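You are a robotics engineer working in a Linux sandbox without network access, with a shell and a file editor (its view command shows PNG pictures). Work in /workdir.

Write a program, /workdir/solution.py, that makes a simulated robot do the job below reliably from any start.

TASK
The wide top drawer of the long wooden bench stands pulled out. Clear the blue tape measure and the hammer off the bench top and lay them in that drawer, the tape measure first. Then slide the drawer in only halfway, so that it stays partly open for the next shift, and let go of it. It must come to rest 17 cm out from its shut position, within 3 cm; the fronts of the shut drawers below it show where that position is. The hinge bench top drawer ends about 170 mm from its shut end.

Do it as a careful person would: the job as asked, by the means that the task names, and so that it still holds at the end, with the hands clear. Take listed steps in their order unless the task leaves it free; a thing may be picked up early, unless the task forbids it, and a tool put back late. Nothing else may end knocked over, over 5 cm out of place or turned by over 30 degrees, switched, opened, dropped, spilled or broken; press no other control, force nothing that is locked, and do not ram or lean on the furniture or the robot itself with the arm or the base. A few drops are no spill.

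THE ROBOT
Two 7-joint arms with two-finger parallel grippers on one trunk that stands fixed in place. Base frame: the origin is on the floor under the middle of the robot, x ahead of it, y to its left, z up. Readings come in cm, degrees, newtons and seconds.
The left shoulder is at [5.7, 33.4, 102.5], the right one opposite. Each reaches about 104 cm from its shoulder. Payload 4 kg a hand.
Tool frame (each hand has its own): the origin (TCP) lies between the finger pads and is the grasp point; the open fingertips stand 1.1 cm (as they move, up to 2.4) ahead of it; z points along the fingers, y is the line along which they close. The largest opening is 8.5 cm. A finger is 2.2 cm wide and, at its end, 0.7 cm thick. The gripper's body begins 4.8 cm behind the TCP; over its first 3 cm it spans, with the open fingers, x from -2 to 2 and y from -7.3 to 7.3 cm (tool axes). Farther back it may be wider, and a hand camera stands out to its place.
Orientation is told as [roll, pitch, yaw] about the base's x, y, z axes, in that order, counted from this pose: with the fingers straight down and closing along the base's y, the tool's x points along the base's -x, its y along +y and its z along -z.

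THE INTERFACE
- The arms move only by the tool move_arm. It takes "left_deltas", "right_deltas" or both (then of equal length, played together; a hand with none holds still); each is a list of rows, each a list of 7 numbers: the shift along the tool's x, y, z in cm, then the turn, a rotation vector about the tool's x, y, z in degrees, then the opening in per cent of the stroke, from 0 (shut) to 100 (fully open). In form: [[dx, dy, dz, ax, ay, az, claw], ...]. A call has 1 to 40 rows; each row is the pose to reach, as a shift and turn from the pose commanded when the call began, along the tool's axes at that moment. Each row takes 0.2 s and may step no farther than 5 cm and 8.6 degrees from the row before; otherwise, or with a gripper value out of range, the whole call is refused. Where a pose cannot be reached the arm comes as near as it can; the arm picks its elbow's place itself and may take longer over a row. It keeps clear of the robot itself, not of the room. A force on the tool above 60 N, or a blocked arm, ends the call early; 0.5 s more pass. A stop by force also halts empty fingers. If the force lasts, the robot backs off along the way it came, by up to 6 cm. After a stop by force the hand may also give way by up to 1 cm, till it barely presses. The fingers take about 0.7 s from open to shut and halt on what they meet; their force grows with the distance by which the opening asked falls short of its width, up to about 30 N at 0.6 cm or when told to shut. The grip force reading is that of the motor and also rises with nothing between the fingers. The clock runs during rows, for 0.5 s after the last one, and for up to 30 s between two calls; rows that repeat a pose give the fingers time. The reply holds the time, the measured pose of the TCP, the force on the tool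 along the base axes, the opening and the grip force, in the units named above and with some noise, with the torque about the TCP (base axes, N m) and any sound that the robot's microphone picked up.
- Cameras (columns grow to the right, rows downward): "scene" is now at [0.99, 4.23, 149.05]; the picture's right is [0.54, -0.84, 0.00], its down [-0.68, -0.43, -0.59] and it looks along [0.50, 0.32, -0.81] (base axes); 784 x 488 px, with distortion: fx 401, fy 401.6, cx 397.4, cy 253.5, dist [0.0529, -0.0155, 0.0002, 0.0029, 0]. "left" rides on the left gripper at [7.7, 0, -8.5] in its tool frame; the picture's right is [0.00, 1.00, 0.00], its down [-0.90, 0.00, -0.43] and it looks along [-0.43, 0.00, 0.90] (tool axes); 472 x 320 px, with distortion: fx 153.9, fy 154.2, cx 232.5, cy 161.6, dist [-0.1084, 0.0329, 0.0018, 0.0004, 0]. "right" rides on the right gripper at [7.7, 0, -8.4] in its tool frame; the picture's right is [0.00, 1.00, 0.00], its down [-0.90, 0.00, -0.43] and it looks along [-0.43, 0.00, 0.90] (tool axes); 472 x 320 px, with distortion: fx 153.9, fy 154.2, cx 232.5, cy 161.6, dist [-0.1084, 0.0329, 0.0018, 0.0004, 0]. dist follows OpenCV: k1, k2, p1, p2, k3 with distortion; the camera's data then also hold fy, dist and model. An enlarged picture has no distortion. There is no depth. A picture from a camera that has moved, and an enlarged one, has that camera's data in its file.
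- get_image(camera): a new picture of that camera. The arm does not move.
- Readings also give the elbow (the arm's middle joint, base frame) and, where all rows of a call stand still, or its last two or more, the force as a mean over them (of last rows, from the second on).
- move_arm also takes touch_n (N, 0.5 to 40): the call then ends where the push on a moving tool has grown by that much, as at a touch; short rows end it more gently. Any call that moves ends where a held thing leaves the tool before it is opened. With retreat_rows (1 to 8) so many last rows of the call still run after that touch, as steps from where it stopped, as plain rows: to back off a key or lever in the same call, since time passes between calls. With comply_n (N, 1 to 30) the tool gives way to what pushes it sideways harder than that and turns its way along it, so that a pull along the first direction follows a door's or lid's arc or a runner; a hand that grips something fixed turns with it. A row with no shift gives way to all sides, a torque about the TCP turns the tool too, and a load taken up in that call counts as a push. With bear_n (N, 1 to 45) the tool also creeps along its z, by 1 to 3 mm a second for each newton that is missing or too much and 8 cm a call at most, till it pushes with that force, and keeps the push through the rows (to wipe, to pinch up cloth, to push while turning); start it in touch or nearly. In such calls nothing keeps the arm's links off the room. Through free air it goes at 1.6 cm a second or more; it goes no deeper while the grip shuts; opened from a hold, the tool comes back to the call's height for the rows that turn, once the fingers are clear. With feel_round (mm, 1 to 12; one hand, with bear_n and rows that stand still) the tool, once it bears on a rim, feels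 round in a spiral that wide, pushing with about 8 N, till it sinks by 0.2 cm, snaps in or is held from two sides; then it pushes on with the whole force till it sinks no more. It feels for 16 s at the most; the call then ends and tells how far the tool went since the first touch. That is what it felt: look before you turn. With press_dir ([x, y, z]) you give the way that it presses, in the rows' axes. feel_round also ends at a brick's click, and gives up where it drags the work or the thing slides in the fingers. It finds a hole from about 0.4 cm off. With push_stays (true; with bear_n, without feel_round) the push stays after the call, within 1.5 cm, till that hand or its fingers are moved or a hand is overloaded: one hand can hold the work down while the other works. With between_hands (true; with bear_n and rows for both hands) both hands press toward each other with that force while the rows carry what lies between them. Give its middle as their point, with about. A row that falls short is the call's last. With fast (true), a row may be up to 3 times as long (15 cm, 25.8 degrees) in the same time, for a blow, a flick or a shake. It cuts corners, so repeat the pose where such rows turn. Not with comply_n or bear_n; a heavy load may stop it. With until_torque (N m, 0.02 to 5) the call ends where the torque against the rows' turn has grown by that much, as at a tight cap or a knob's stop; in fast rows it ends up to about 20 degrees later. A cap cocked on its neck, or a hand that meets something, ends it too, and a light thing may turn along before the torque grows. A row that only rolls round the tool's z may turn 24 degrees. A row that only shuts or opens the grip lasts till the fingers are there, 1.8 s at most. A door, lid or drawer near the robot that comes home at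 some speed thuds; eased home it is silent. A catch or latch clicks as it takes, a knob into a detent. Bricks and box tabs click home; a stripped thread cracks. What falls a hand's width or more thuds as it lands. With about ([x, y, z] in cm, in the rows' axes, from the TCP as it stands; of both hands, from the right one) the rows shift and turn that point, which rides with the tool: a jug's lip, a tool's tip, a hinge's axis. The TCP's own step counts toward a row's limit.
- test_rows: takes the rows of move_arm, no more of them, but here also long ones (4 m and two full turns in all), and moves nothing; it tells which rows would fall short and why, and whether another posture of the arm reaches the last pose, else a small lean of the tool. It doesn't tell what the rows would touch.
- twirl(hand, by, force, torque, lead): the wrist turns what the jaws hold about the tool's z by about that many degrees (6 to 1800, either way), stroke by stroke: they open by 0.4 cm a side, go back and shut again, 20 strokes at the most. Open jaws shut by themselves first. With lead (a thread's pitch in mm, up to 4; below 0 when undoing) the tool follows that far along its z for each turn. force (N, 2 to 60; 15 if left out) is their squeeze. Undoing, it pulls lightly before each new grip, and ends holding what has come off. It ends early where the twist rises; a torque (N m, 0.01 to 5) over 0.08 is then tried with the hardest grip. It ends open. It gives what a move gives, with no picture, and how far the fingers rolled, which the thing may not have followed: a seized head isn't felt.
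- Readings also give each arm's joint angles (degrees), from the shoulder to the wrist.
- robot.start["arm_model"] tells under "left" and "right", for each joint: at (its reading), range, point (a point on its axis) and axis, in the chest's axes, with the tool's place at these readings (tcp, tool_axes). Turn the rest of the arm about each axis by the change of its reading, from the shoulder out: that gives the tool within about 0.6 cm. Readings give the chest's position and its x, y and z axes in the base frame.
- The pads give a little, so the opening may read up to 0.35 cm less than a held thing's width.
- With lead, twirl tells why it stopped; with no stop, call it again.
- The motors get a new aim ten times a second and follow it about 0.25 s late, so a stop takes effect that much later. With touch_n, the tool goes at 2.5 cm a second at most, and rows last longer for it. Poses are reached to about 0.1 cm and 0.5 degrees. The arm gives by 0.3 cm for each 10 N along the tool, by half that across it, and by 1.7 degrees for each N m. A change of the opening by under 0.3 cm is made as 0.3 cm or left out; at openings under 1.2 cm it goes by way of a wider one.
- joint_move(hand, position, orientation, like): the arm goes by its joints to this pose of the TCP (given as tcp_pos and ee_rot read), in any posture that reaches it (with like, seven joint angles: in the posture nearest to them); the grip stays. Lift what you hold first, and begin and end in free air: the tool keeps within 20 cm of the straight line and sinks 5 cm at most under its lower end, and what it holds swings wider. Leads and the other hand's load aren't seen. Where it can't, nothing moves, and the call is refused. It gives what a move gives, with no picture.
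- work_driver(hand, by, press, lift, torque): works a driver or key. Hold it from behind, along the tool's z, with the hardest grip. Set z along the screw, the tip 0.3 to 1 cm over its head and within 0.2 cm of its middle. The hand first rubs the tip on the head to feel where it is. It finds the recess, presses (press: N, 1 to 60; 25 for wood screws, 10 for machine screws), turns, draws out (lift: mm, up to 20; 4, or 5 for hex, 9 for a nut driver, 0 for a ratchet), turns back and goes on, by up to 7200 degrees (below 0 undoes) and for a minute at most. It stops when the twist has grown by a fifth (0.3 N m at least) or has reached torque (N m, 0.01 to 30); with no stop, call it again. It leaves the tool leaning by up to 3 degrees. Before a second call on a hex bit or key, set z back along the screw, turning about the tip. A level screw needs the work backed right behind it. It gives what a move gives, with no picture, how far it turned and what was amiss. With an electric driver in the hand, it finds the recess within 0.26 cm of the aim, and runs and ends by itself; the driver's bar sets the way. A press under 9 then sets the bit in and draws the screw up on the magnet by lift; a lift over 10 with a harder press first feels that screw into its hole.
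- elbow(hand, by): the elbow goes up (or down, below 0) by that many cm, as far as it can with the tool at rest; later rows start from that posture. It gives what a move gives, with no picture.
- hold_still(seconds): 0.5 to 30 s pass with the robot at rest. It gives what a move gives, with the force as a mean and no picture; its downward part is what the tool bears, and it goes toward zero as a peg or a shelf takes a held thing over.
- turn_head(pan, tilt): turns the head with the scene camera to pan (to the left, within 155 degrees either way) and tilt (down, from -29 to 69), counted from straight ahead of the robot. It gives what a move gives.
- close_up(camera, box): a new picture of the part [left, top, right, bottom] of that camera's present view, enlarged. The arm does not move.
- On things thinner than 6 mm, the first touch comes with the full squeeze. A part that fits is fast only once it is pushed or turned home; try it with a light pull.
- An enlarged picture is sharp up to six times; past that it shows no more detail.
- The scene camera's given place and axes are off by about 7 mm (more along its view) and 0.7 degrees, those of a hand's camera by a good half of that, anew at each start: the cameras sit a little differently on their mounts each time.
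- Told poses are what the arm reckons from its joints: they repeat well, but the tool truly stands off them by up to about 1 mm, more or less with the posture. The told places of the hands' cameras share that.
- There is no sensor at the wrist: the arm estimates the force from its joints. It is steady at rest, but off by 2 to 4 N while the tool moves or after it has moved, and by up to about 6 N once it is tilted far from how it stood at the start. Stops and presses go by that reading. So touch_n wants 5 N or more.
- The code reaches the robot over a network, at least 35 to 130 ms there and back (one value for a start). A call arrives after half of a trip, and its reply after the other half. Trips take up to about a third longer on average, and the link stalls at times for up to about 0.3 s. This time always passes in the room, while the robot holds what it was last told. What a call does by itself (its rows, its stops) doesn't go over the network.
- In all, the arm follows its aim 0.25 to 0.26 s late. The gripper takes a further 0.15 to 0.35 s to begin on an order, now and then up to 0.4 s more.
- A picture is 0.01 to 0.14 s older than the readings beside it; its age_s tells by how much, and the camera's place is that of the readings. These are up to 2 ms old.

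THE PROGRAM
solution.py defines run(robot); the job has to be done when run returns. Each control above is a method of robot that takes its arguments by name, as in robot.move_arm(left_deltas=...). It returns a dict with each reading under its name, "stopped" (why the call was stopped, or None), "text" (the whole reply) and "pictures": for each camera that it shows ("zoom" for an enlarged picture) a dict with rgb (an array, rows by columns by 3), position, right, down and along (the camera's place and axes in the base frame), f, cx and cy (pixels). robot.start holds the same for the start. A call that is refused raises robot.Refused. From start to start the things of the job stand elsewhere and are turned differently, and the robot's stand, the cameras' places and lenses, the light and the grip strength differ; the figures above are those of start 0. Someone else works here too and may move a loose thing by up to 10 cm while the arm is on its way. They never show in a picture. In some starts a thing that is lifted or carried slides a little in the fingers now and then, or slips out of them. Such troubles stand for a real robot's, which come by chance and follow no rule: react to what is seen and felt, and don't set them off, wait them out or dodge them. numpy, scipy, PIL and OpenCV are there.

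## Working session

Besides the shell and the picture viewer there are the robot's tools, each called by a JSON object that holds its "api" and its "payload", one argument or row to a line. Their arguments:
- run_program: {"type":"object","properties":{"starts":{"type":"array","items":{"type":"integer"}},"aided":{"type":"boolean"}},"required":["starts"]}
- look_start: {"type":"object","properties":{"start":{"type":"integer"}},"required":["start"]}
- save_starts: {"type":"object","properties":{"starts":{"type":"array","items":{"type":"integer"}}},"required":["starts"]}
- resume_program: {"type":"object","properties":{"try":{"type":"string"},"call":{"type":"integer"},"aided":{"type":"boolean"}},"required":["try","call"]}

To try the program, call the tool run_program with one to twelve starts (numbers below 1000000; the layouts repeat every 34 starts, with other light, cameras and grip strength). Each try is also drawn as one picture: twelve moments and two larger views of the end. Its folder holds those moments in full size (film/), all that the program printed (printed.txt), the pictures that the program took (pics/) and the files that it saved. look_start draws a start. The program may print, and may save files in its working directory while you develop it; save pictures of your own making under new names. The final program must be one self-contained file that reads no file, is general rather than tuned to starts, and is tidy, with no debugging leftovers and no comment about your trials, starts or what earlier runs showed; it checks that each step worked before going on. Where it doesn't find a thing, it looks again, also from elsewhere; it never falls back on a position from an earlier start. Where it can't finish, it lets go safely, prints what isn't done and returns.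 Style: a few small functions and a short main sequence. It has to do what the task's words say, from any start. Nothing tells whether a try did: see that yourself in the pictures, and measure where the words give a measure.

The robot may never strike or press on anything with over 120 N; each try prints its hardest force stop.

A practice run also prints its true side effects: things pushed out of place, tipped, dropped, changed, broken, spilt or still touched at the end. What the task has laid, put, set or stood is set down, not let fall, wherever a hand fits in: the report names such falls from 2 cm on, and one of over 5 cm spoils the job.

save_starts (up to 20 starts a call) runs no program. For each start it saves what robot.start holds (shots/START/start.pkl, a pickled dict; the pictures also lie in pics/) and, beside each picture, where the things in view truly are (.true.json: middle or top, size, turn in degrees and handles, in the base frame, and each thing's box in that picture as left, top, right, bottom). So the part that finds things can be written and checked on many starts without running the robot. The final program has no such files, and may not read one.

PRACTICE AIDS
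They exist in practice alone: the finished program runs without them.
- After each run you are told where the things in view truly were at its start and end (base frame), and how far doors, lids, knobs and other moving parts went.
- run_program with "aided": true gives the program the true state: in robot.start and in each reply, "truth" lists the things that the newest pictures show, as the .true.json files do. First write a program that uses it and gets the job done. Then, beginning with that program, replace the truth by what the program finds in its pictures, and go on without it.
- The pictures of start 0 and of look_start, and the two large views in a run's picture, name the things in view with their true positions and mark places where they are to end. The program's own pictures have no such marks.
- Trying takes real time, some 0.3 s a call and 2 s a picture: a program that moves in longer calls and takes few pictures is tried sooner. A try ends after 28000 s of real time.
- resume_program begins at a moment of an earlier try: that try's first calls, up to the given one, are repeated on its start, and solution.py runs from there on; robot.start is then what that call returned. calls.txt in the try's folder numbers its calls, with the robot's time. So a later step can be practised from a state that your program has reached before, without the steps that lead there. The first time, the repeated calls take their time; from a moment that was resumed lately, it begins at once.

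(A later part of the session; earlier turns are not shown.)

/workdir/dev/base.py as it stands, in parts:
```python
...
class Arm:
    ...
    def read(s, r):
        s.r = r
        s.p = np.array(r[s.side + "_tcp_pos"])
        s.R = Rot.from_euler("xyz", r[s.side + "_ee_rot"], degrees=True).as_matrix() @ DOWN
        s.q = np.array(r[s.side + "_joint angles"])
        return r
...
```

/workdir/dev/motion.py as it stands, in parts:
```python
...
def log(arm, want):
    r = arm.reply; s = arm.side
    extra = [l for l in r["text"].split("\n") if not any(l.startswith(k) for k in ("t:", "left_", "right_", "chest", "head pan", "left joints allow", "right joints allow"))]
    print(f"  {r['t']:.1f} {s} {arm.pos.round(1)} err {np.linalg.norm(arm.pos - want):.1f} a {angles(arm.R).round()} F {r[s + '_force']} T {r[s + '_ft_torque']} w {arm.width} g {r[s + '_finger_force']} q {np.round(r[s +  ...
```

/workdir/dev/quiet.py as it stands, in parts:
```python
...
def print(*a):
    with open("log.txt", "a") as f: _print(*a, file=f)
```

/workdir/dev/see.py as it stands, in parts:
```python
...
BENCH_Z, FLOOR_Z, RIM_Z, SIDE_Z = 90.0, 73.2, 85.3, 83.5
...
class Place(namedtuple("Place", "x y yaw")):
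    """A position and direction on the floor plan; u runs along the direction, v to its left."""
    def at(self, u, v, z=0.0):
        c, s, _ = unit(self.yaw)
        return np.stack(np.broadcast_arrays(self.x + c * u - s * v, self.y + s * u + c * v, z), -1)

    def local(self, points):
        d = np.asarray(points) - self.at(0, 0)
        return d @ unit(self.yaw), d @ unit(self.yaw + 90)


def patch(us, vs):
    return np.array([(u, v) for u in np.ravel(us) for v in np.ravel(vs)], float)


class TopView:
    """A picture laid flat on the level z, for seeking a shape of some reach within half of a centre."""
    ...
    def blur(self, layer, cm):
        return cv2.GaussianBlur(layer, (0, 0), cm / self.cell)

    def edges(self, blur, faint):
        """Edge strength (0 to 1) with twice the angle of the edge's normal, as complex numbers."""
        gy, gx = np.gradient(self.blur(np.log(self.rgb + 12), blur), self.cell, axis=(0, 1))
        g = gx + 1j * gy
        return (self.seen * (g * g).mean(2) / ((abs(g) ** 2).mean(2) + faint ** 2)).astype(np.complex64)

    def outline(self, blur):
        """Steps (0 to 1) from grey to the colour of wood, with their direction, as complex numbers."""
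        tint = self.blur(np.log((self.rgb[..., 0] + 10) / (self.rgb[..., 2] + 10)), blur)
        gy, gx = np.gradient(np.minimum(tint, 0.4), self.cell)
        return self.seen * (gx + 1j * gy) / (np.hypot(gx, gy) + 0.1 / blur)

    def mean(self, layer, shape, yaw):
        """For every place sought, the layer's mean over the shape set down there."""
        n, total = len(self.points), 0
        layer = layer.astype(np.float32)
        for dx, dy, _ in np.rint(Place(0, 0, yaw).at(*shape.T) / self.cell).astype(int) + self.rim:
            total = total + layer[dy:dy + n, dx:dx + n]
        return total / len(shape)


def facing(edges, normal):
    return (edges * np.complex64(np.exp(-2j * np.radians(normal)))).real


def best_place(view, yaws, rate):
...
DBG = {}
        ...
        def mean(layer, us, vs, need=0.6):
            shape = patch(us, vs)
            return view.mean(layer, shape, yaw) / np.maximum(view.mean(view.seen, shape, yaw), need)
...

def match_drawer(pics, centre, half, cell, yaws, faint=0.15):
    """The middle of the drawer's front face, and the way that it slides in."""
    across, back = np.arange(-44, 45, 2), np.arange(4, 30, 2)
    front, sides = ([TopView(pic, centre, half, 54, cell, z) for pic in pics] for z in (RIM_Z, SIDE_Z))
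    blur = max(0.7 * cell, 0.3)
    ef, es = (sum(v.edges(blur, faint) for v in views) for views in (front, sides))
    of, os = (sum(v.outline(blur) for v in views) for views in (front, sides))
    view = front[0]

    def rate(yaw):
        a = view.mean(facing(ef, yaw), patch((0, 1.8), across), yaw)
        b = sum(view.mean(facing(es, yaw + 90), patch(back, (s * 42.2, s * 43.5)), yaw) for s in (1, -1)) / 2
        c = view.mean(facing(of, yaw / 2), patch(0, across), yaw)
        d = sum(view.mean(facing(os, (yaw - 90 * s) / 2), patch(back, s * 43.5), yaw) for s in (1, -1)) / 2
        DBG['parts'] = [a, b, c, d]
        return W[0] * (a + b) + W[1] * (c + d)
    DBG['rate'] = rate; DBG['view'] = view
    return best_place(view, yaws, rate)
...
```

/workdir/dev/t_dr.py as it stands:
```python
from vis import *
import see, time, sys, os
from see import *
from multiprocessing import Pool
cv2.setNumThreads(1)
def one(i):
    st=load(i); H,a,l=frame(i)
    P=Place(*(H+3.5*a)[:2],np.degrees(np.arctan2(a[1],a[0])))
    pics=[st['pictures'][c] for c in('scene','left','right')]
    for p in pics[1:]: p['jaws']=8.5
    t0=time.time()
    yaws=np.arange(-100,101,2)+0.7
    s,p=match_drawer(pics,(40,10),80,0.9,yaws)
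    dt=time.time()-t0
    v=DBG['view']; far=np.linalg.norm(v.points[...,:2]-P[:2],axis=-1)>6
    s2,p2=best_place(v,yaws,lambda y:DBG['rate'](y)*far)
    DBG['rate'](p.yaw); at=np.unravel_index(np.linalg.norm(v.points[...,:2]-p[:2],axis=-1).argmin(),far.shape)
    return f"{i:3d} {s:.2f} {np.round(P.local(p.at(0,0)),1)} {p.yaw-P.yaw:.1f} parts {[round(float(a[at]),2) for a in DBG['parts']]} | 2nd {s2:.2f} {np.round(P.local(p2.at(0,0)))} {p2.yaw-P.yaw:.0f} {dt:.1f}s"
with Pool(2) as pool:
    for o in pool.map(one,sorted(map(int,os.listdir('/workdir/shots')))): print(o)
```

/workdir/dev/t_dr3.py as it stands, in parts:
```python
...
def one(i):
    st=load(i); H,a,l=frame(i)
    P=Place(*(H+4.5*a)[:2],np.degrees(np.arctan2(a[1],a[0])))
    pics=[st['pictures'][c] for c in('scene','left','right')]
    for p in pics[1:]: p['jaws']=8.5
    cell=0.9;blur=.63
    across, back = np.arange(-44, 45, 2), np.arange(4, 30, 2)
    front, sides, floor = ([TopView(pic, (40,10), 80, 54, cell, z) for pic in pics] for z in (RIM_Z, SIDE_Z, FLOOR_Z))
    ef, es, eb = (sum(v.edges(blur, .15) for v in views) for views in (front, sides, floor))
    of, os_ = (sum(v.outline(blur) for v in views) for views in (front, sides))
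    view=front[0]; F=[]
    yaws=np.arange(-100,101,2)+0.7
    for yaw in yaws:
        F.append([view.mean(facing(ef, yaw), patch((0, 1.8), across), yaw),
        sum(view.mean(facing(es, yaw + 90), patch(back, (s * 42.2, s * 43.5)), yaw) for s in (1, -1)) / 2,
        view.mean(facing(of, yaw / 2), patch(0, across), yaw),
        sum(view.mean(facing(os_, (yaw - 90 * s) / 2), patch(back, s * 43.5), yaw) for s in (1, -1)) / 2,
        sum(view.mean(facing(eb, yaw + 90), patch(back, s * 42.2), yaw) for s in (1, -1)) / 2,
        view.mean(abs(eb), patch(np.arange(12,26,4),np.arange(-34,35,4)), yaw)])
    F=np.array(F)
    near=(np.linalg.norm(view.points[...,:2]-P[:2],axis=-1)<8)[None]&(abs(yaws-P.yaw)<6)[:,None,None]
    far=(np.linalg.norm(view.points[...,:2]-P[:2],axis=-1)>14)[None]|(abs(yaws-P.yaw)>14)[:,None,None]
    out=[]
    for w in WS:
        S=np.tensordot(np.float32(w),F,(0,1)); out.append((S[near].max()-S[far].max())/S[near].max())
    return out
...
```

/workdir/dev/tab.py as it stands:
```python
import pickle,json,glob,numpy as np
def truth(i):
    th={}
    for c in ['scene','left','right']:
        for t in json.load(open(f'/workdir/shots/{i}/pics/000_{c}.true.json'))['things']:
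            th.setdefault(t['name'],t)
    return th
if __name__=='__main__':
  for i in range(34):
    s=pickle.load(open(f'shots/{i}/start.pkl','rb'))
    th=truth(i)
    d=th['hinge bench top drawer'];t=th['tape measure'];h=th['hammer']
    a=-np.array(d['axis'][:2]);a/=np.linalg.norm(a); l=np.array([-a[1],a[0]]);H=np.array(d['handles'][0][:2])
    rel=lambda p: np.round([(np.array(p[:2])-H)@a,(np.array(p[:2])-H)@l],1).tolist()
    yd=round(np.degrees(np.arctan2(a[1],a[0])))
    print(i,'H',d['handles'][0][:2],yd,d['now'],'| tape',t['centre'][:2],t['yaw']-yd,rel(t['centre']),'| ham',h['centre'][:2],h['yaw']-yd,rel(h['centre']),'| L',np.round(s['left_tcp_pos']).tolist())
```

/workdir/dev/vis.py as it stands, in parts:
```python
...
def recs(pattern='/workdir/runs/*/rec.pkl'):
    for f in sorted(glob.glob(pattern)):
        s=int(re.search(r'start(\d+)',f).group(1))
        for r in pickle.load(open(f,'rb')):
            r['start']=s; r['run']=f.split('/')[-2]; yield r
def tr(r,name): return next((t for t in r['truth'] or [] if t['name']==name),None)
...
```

View /workdir/dev/a.png

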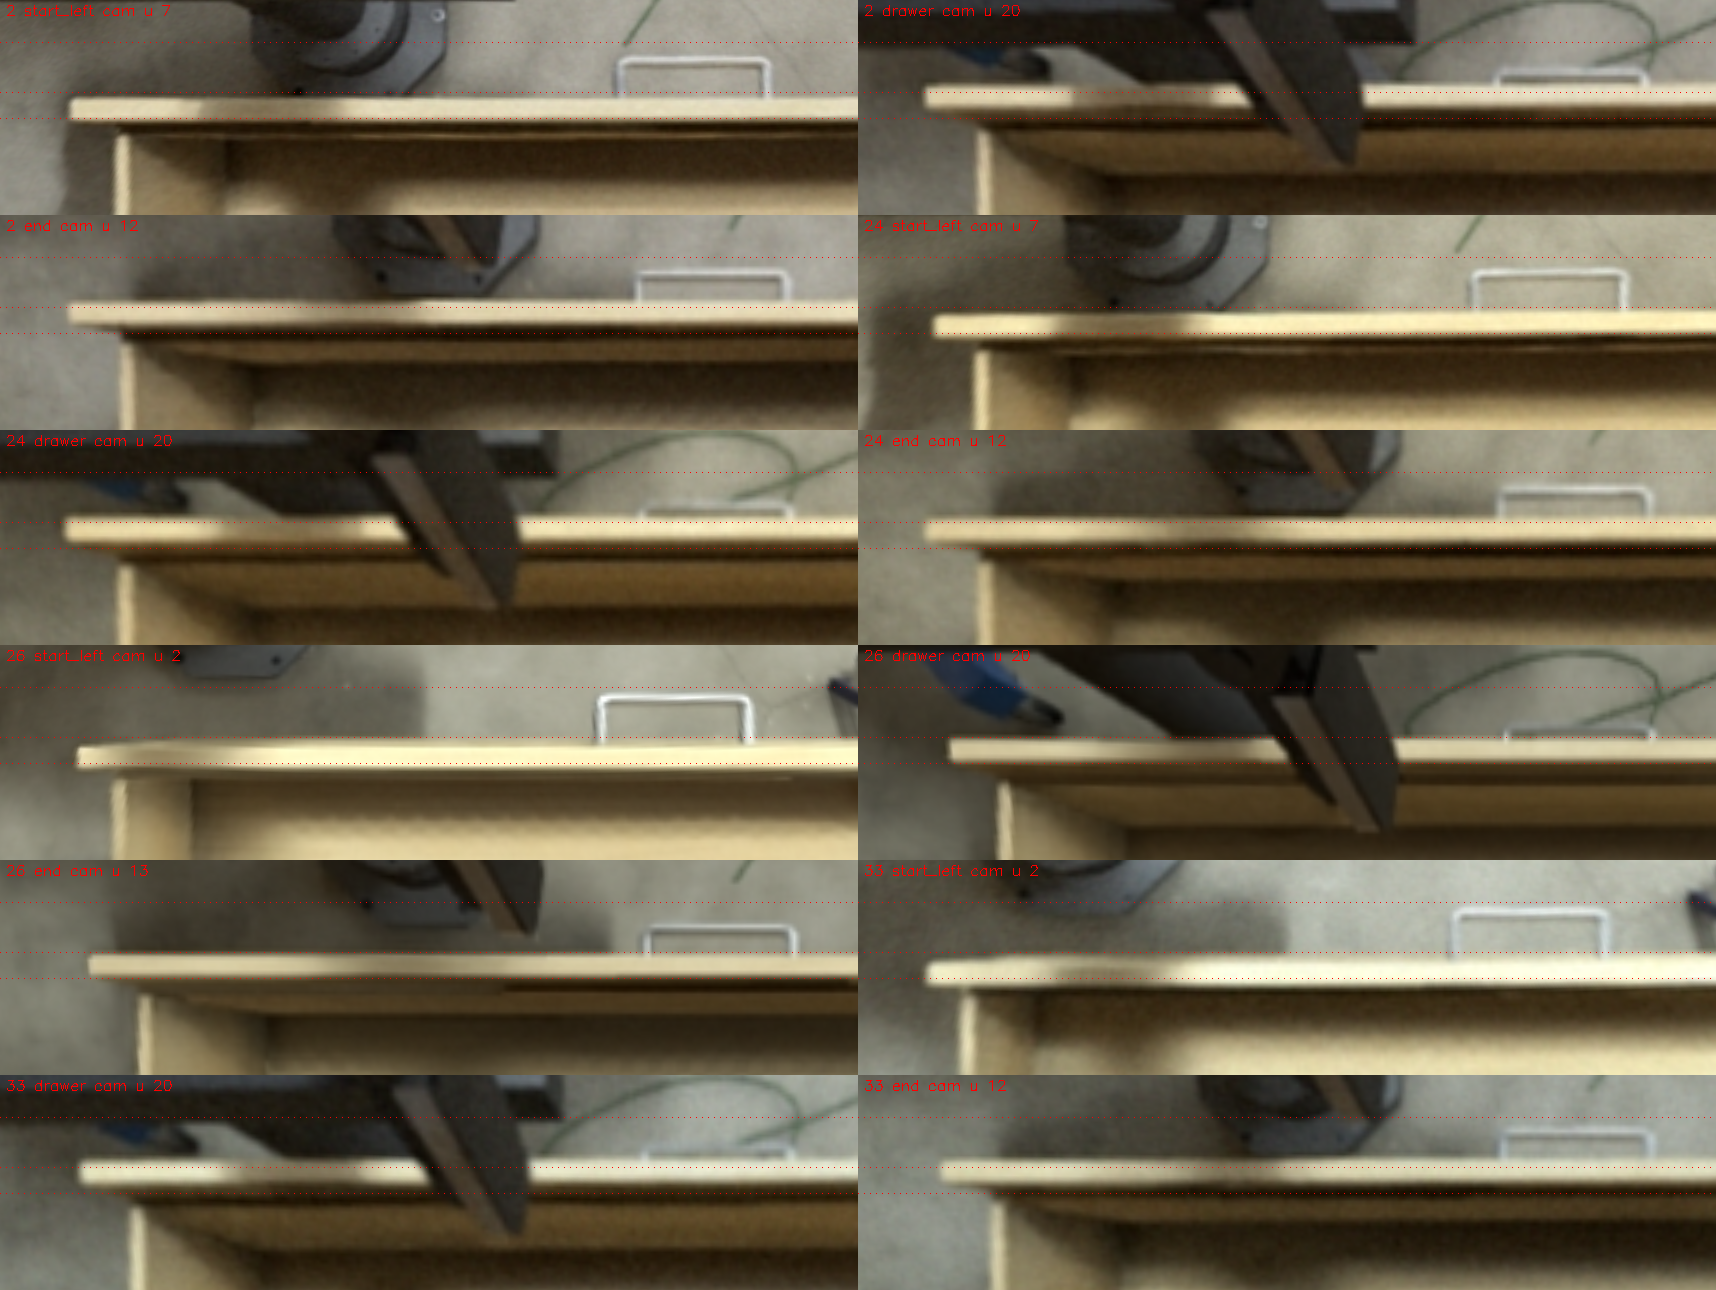

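```bash
cd /workdir/dev; python - <<'E'
s=open('t_dr3.py').read()
s=s.replace("of, os_ = (sum(v.outline(blur) for v in views) for views in (front, sides))","""def ridge(v):
        shade=v.blur(np.log(v.rgb[...,0]+12),0.3)
        return v.seen*np.clip((shade-v.blur(shade,1.2))/0.12,-1,1)
    of, os_ = (sum(ridge(v) for v in views) for views in (front, sides))""")
s=s.replace("view.mean(facing(of, yaw / 2), patch(0, across), yaw)","view.mean(of, patch(0.8, across), yaw)")
s=s.replace("view.mean(facing(os_, (yaw - 90 * s) / 2), patch(back, s * 43.5), yaw)","view.mean(os_, patch(back, s * 43), yaw)")
s=s.replace("H+4.5*a","H+3.5*a")
s=s.replace("WS=[","WS=[(0,0,1,1,0,0),(0,0,1,1,0,-1),(1,1,2,2,0,-1),(1,1,.5,.5,0,-1),")
open('t_dr3.py','w').write(s)
E
OMP_NUM_THREADS=1 python t_dr3.py
```

```text
(0, 0, 1, 1, 0, 0) [-0.04  0.02  0.08  0.26] 13
(0, 0, 1, 1, 0, -1) [0.02 0.09 0.15 0.32] 50
(1, 1, 2, 2, 0, -1) [0.05 0.11 0.14 0.31] 8
(1, 1, 0.5, 0.5, 0, -1) [0.07 0.23 0.26 0.4 ] 8
(1, 1, 0, 0, 0, 0) [0.14 0.26 0.32 0.38] 8
(1, 1, 0, 0, 0.5, 0) [0.07 0.19 0.25 0.36] 8
(1, 1, 1, 1, 0, 0) [-0.01  0.1   0.17  0.31] 8
(1, 1, 1, 1, 0.5, 0) [-0.07  0.04  0.12  0.3 ] 8
(1, 1, 2, 2, 0, 0) [0.02 0.07 0.11 0.29] 8
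(1, 1, 0, 0, 0, -1) [0.23 0.33 0.39 0.46] 8
(1, 1, 1, 1, 0, -1) [0.04 0.13 0.2  0.35] 8
(1, 1, 1, 1, 0.5, -1) [-0.03  0.09  0.18  0.35] 8
(1, 1, 1, 0, 0, -1) [0.21 0.24 0.26 0.33] 21
(1, 1, 1, 0, 0, 0) [0.13 0.19 0.2  0.29] 34
```

```bash
cd /workdir/dev; python - <<'E'
s=open('see.py').read()
s=s[:s.index('def match_drawer')]
a=s.index("    def outline(self"); b=s.index("    def mean(self, layer")
s=s[:a]+'''    def ridges(self):
        """Narrow bright strips (up to 1) and dark ones (down to -1)."""
        shade = self.blur(np.log(self.rgb[..., 0] + 12), 0.3)
        return self.seen * np.clip((shade - self.blur(shade, 1.2)) / 0.2, -1, 1)

'''+s[b:]
s+='''def match_drawer(pics, centre, half, cell, yaws):
    """The middle of the drawer's front face, and the way that it slides in."""
    across, back = np.arange(-44, 45, 2), np.arange(4, 30, 2)
    views = [[TopView(pic, centre, half, 54, cell, z) for pic in pics] for z in (RIM_Z, SIDE_Z, FLOOR_Z)]
    front, sides, floor = (sum(v.edges(max(0.7 * cell, 0.3), 0.15) for v in level) for level in views)
    rim, view = sum(v.ridges() for v in views[0]), views[0][0]

    def rate(yaw):
        DBG['parts'] = [view.mean(facing(front, yaw), patch((0, 1.6), across), yaw), view.mean(rim, patch((0.5, 1.1), across), yaw),
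                view.mean(facing(sides, yaw + 90), patch(back, (-43.5, -42.4, 42.4, 43.5)), yaw),
                - view.mean(abs(floor), patch(back[4:11:2], across[5:-5:2]), yaw)]
        return sum(DBG['parts'])
    DBG['rate'] = rate; DBG['view'] = view
    return best_place(view, yaws, rate)


def match_edge(pic, drawer):
    """How far behind the drawer's front the bench top's edge runs."""
    view = TopView(pic, drawer.at(25, 0), 20, 45, 0.25, BENCH_Z)
    strength = view.mean(facing(view.edges(0.3, 0.1), drawer.yaw), patch(0, np.arange(-38, 39)), drawer.yaw)
    u, v = drawer.local(view.points)
    DBG['edge'] = u[abs(v) < .13], strength[abs(v) < .13]
    strength[(abs(v) > 1) | (u < 8)] = 0
    return strength.max(), u.flat[strength.argmax()]
'''
open('see.py','w').write(s)
E
cat > t_dr2.py <<'E'
from vis import *
import see, time, sys, os
from see import *
for r in recs():
    if r['tag'] not in('drawer','end'): continue
    d=tr(r,'hinge bench top drawer');a=-np.array(d['axis']);H=np.array(d['handles'][0][:2]+[0])
    P=Place(*(H+3.5*a)[:2],np.degrees(np.arctan2(a[1],a[0])))
    pic=r['pic'];pic['jaws']=8.5
    t0=time.time()
    s,p=match_drawer([pic],P,9,0.25,P.yaw+np.arange(-4,4.1,0.5))
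    v=DBG['view']
    DBG['rate'](p.yaw); at=np.unravel_index(np.linalg.norm(v.points[...,:2]-p[:2],axis=-1).argmin(),v.points.shape[:2])
    q,e=match_edge(pic,p)
    u,st=DBG['edge'];pk=[(round(u[i]-e,1),round(float(st[i]),2)) for i in range(1,len(u)-1) if st[i]>max(st[i-1],st[i+1],0.25) and u[i]>8]
    print(f"{r['start']:3d} {r['tag']} {s:.2f} {np.round(P.local(p.at(0,0)),1)} {p.yaw-P.yaw:.1f} parts {[round(float(a[at]),2) for a in DBG['parts']]} edge {q:.2f} {e+1.5:.1f} true {d['now']} {np.array(pk).tolist()}")
E
export OMP_NUM_THREADS=1; python t_dr.py > o1.txt; sort -k2 -n o1.txt | head -4; python - <<'E'
import re,numpy as np
a=np.array([[float(x) for x in re.findall(r'-?\d+\.\d*',l)] for l in open('o1.txt')])
print(np.percentile(a[:,1:4],[0,5,50,95,100],axis=0))
E
python t_dr2.py
```

```text
  3 2.18 [0.1 0.1] 0.7 parts [0.6, 0.73, 0.98, -0.12] | 2nd 2.15 [7. 1.] -1 0.5s
 54 2.23 [-0.8 -0.8] 0.7 parts [0.57, 0.85, 0.96, -0.13] | 2nd 1.99 [ 7. -1.] 1 0.5s
 13 2.24 [8.2 0.1] 0.7 parts [0.77, 0.57, 0.97, -0.06] | 2nd 2.24 [8. 0.] 1 0.5s
 37 2.28 [3.7 1. ] -1.3 parts [0.61, 0.76, 1.0, -0.09] | 2nd 1.57 [10.  0.] 1 0.5s
[[-1.3   -1.9   -1.3  ]
 [-0.9   -1.6   -1.3  ]
 [-0.    -0.7    0.7  ]
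 [ 1.075  0.6    0.7  ]
 [ 8.2    1.     1.7  ]]
  0 drawer 1.72 [ 0.  -0.2] -1.0 parts [0.59, 0.66, 0.67, -0.21] edge 0.69 32.2 true 33.0 [[0.0, 0.69], [1.3, 0.58], [-21.7, 0.43], [-20.0, 0.63]]
  0 end 1.82 [0.2 0.5] -1.0 parts [0.79, 0.86, 0.3, -0.13] edge 0.67 9.5 true 17.06 [[7.2, 0.49]]
  1 drawer 1.76 [ 0.2 -0.8] 0.0 parts [0.61, 0.66, 0.58, -0.09] edge 0.66 31.2 true 33.05 [[-21.2, 0.43], [-19.5, 0.62], [0.0, 0.64], [1.2, 0.5]]
  1 end 1.83 [ 0.2 -0.8] 0.0 parts [0.83, 0.8, 0.28, -0.08] edge 0.65 9.7 true 17.23 [[0.0, 0.63], [6.8, 0.63], [25.8, 0.27], [28.5, 0.36], [30.8, 0.29]]
 13 drawer 1.72 [ 0.2 -0.5] 0.0 parts [0.6, 0.66, 0.61, -0.16] edge 0.68 11.7 true 33.0 [[-1.8, 0.41], [0.0, 0.68], [19.8, 0.65], [20.8, 0.44]]
 13 end 1.81 [0.2 0.2] 0.0 parts [0.81, 0.81, 0.31, -0.13] edge 0.63 16.8 true 17.14 [[0.0, 0.63]]
  2 drawer 1.86 [-0.8 -0. ] 0.0 parts [0.58, 0.66, 0.85, -0.23] edge 0.64 12.5 true 33.0 [[0.0, 0.64], [19.5, 0.57], [20.8, 0.36]]
  2 end 1.76 [-0.8 -0.3] 0.0 parts [0.72, 0.78, 0.42, -0.16] edge 0.72 17.2 true 17.14 [[0.0, 0.72]]
 24 drawer 1.93 [-0.5 -0.3] 0.0 parts [0.59, 0.66, 0.87, -0.19] edge 0.60 32.0 true 33.01 [[-20.0, 0.46], [-19.5, 0.56], [0.0, 0.58], [1.0, 0.35], [1.8, 0.25]]
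 24 end 1.82 [-0.5 -0.3] 0.0 parts [0.75, 0.8, 0.4, -0.13] edge 0.69 17.0 true 17.06 [[0.0, 0.68]]
 26 drawer 1.82 [ 0.  -0.2] 0.5 parts [0.59, 0.62, 0.69, -0.08] edge 0.62 12.3 true 32.97 [[-0.0, 0.61], [-0.0, 0.61], [19.2, 0.54], [20.2, 0.51]]
 26 end 1.77 [ 0.  -0.2] 0.0 parts [0.74, 0.79, 0.31, -0.06] edge 0.65 17.0 true 17.16 [[0.0, 0.65]]
 28 drawer 1.77 [0.5 0.8] 0.0 parts [0.63, 0.67, 0.67, -0.2] edge 0.69 31.5 true 33.0 [[-21.0, 0.43], [-20.5, 0.44], [-19.2, 0.65], [0.0, 0.67], [1.2, 0.39]]
 28 end 1.87 [ 0.2 -0.2] 0.5 parts [0.82, 0.85, 0.38, -0.18] edge 0.67 9.5 true 17.16 [[7.5, 0.61]]
  3 drawer 1.58 [-1.  1.] 0.0 parts [0.63, 0.64, 0.53, -0.22] edge 0.66 32.5 true 33.0 [[-21.5, 0.42], [-20.2, 0.49], [-19.5, 0.63], [0.0, 0.66], [1.3, 0.49], [2.0, 0.26]]
  3 end 1.69 [-0.5  1. ] 0.0 parts [0.74, 0.8, 0.32, -0.17] edge 0.69 9.5 true 17.19 [[7.8, 0.57]]
 33 drawer 1.69 [-0.5  0.5] 0.5 parts [0.58, 0.65, 0.65, -0.18] edge 0.63 31.5 true 32.99 [[-19.8, 0.45], [-19.0, 0.56], [-18.8, 0.57], [-0.0, 0.63], [1.2, 0.48]]
 33 end 1.67 [-0.8  0.8] 0.5 parts [0.72, 0.8, 0.29, -0.15] edge 0.69 9.5 true 17.12 [[7.2, 0.51]]
```

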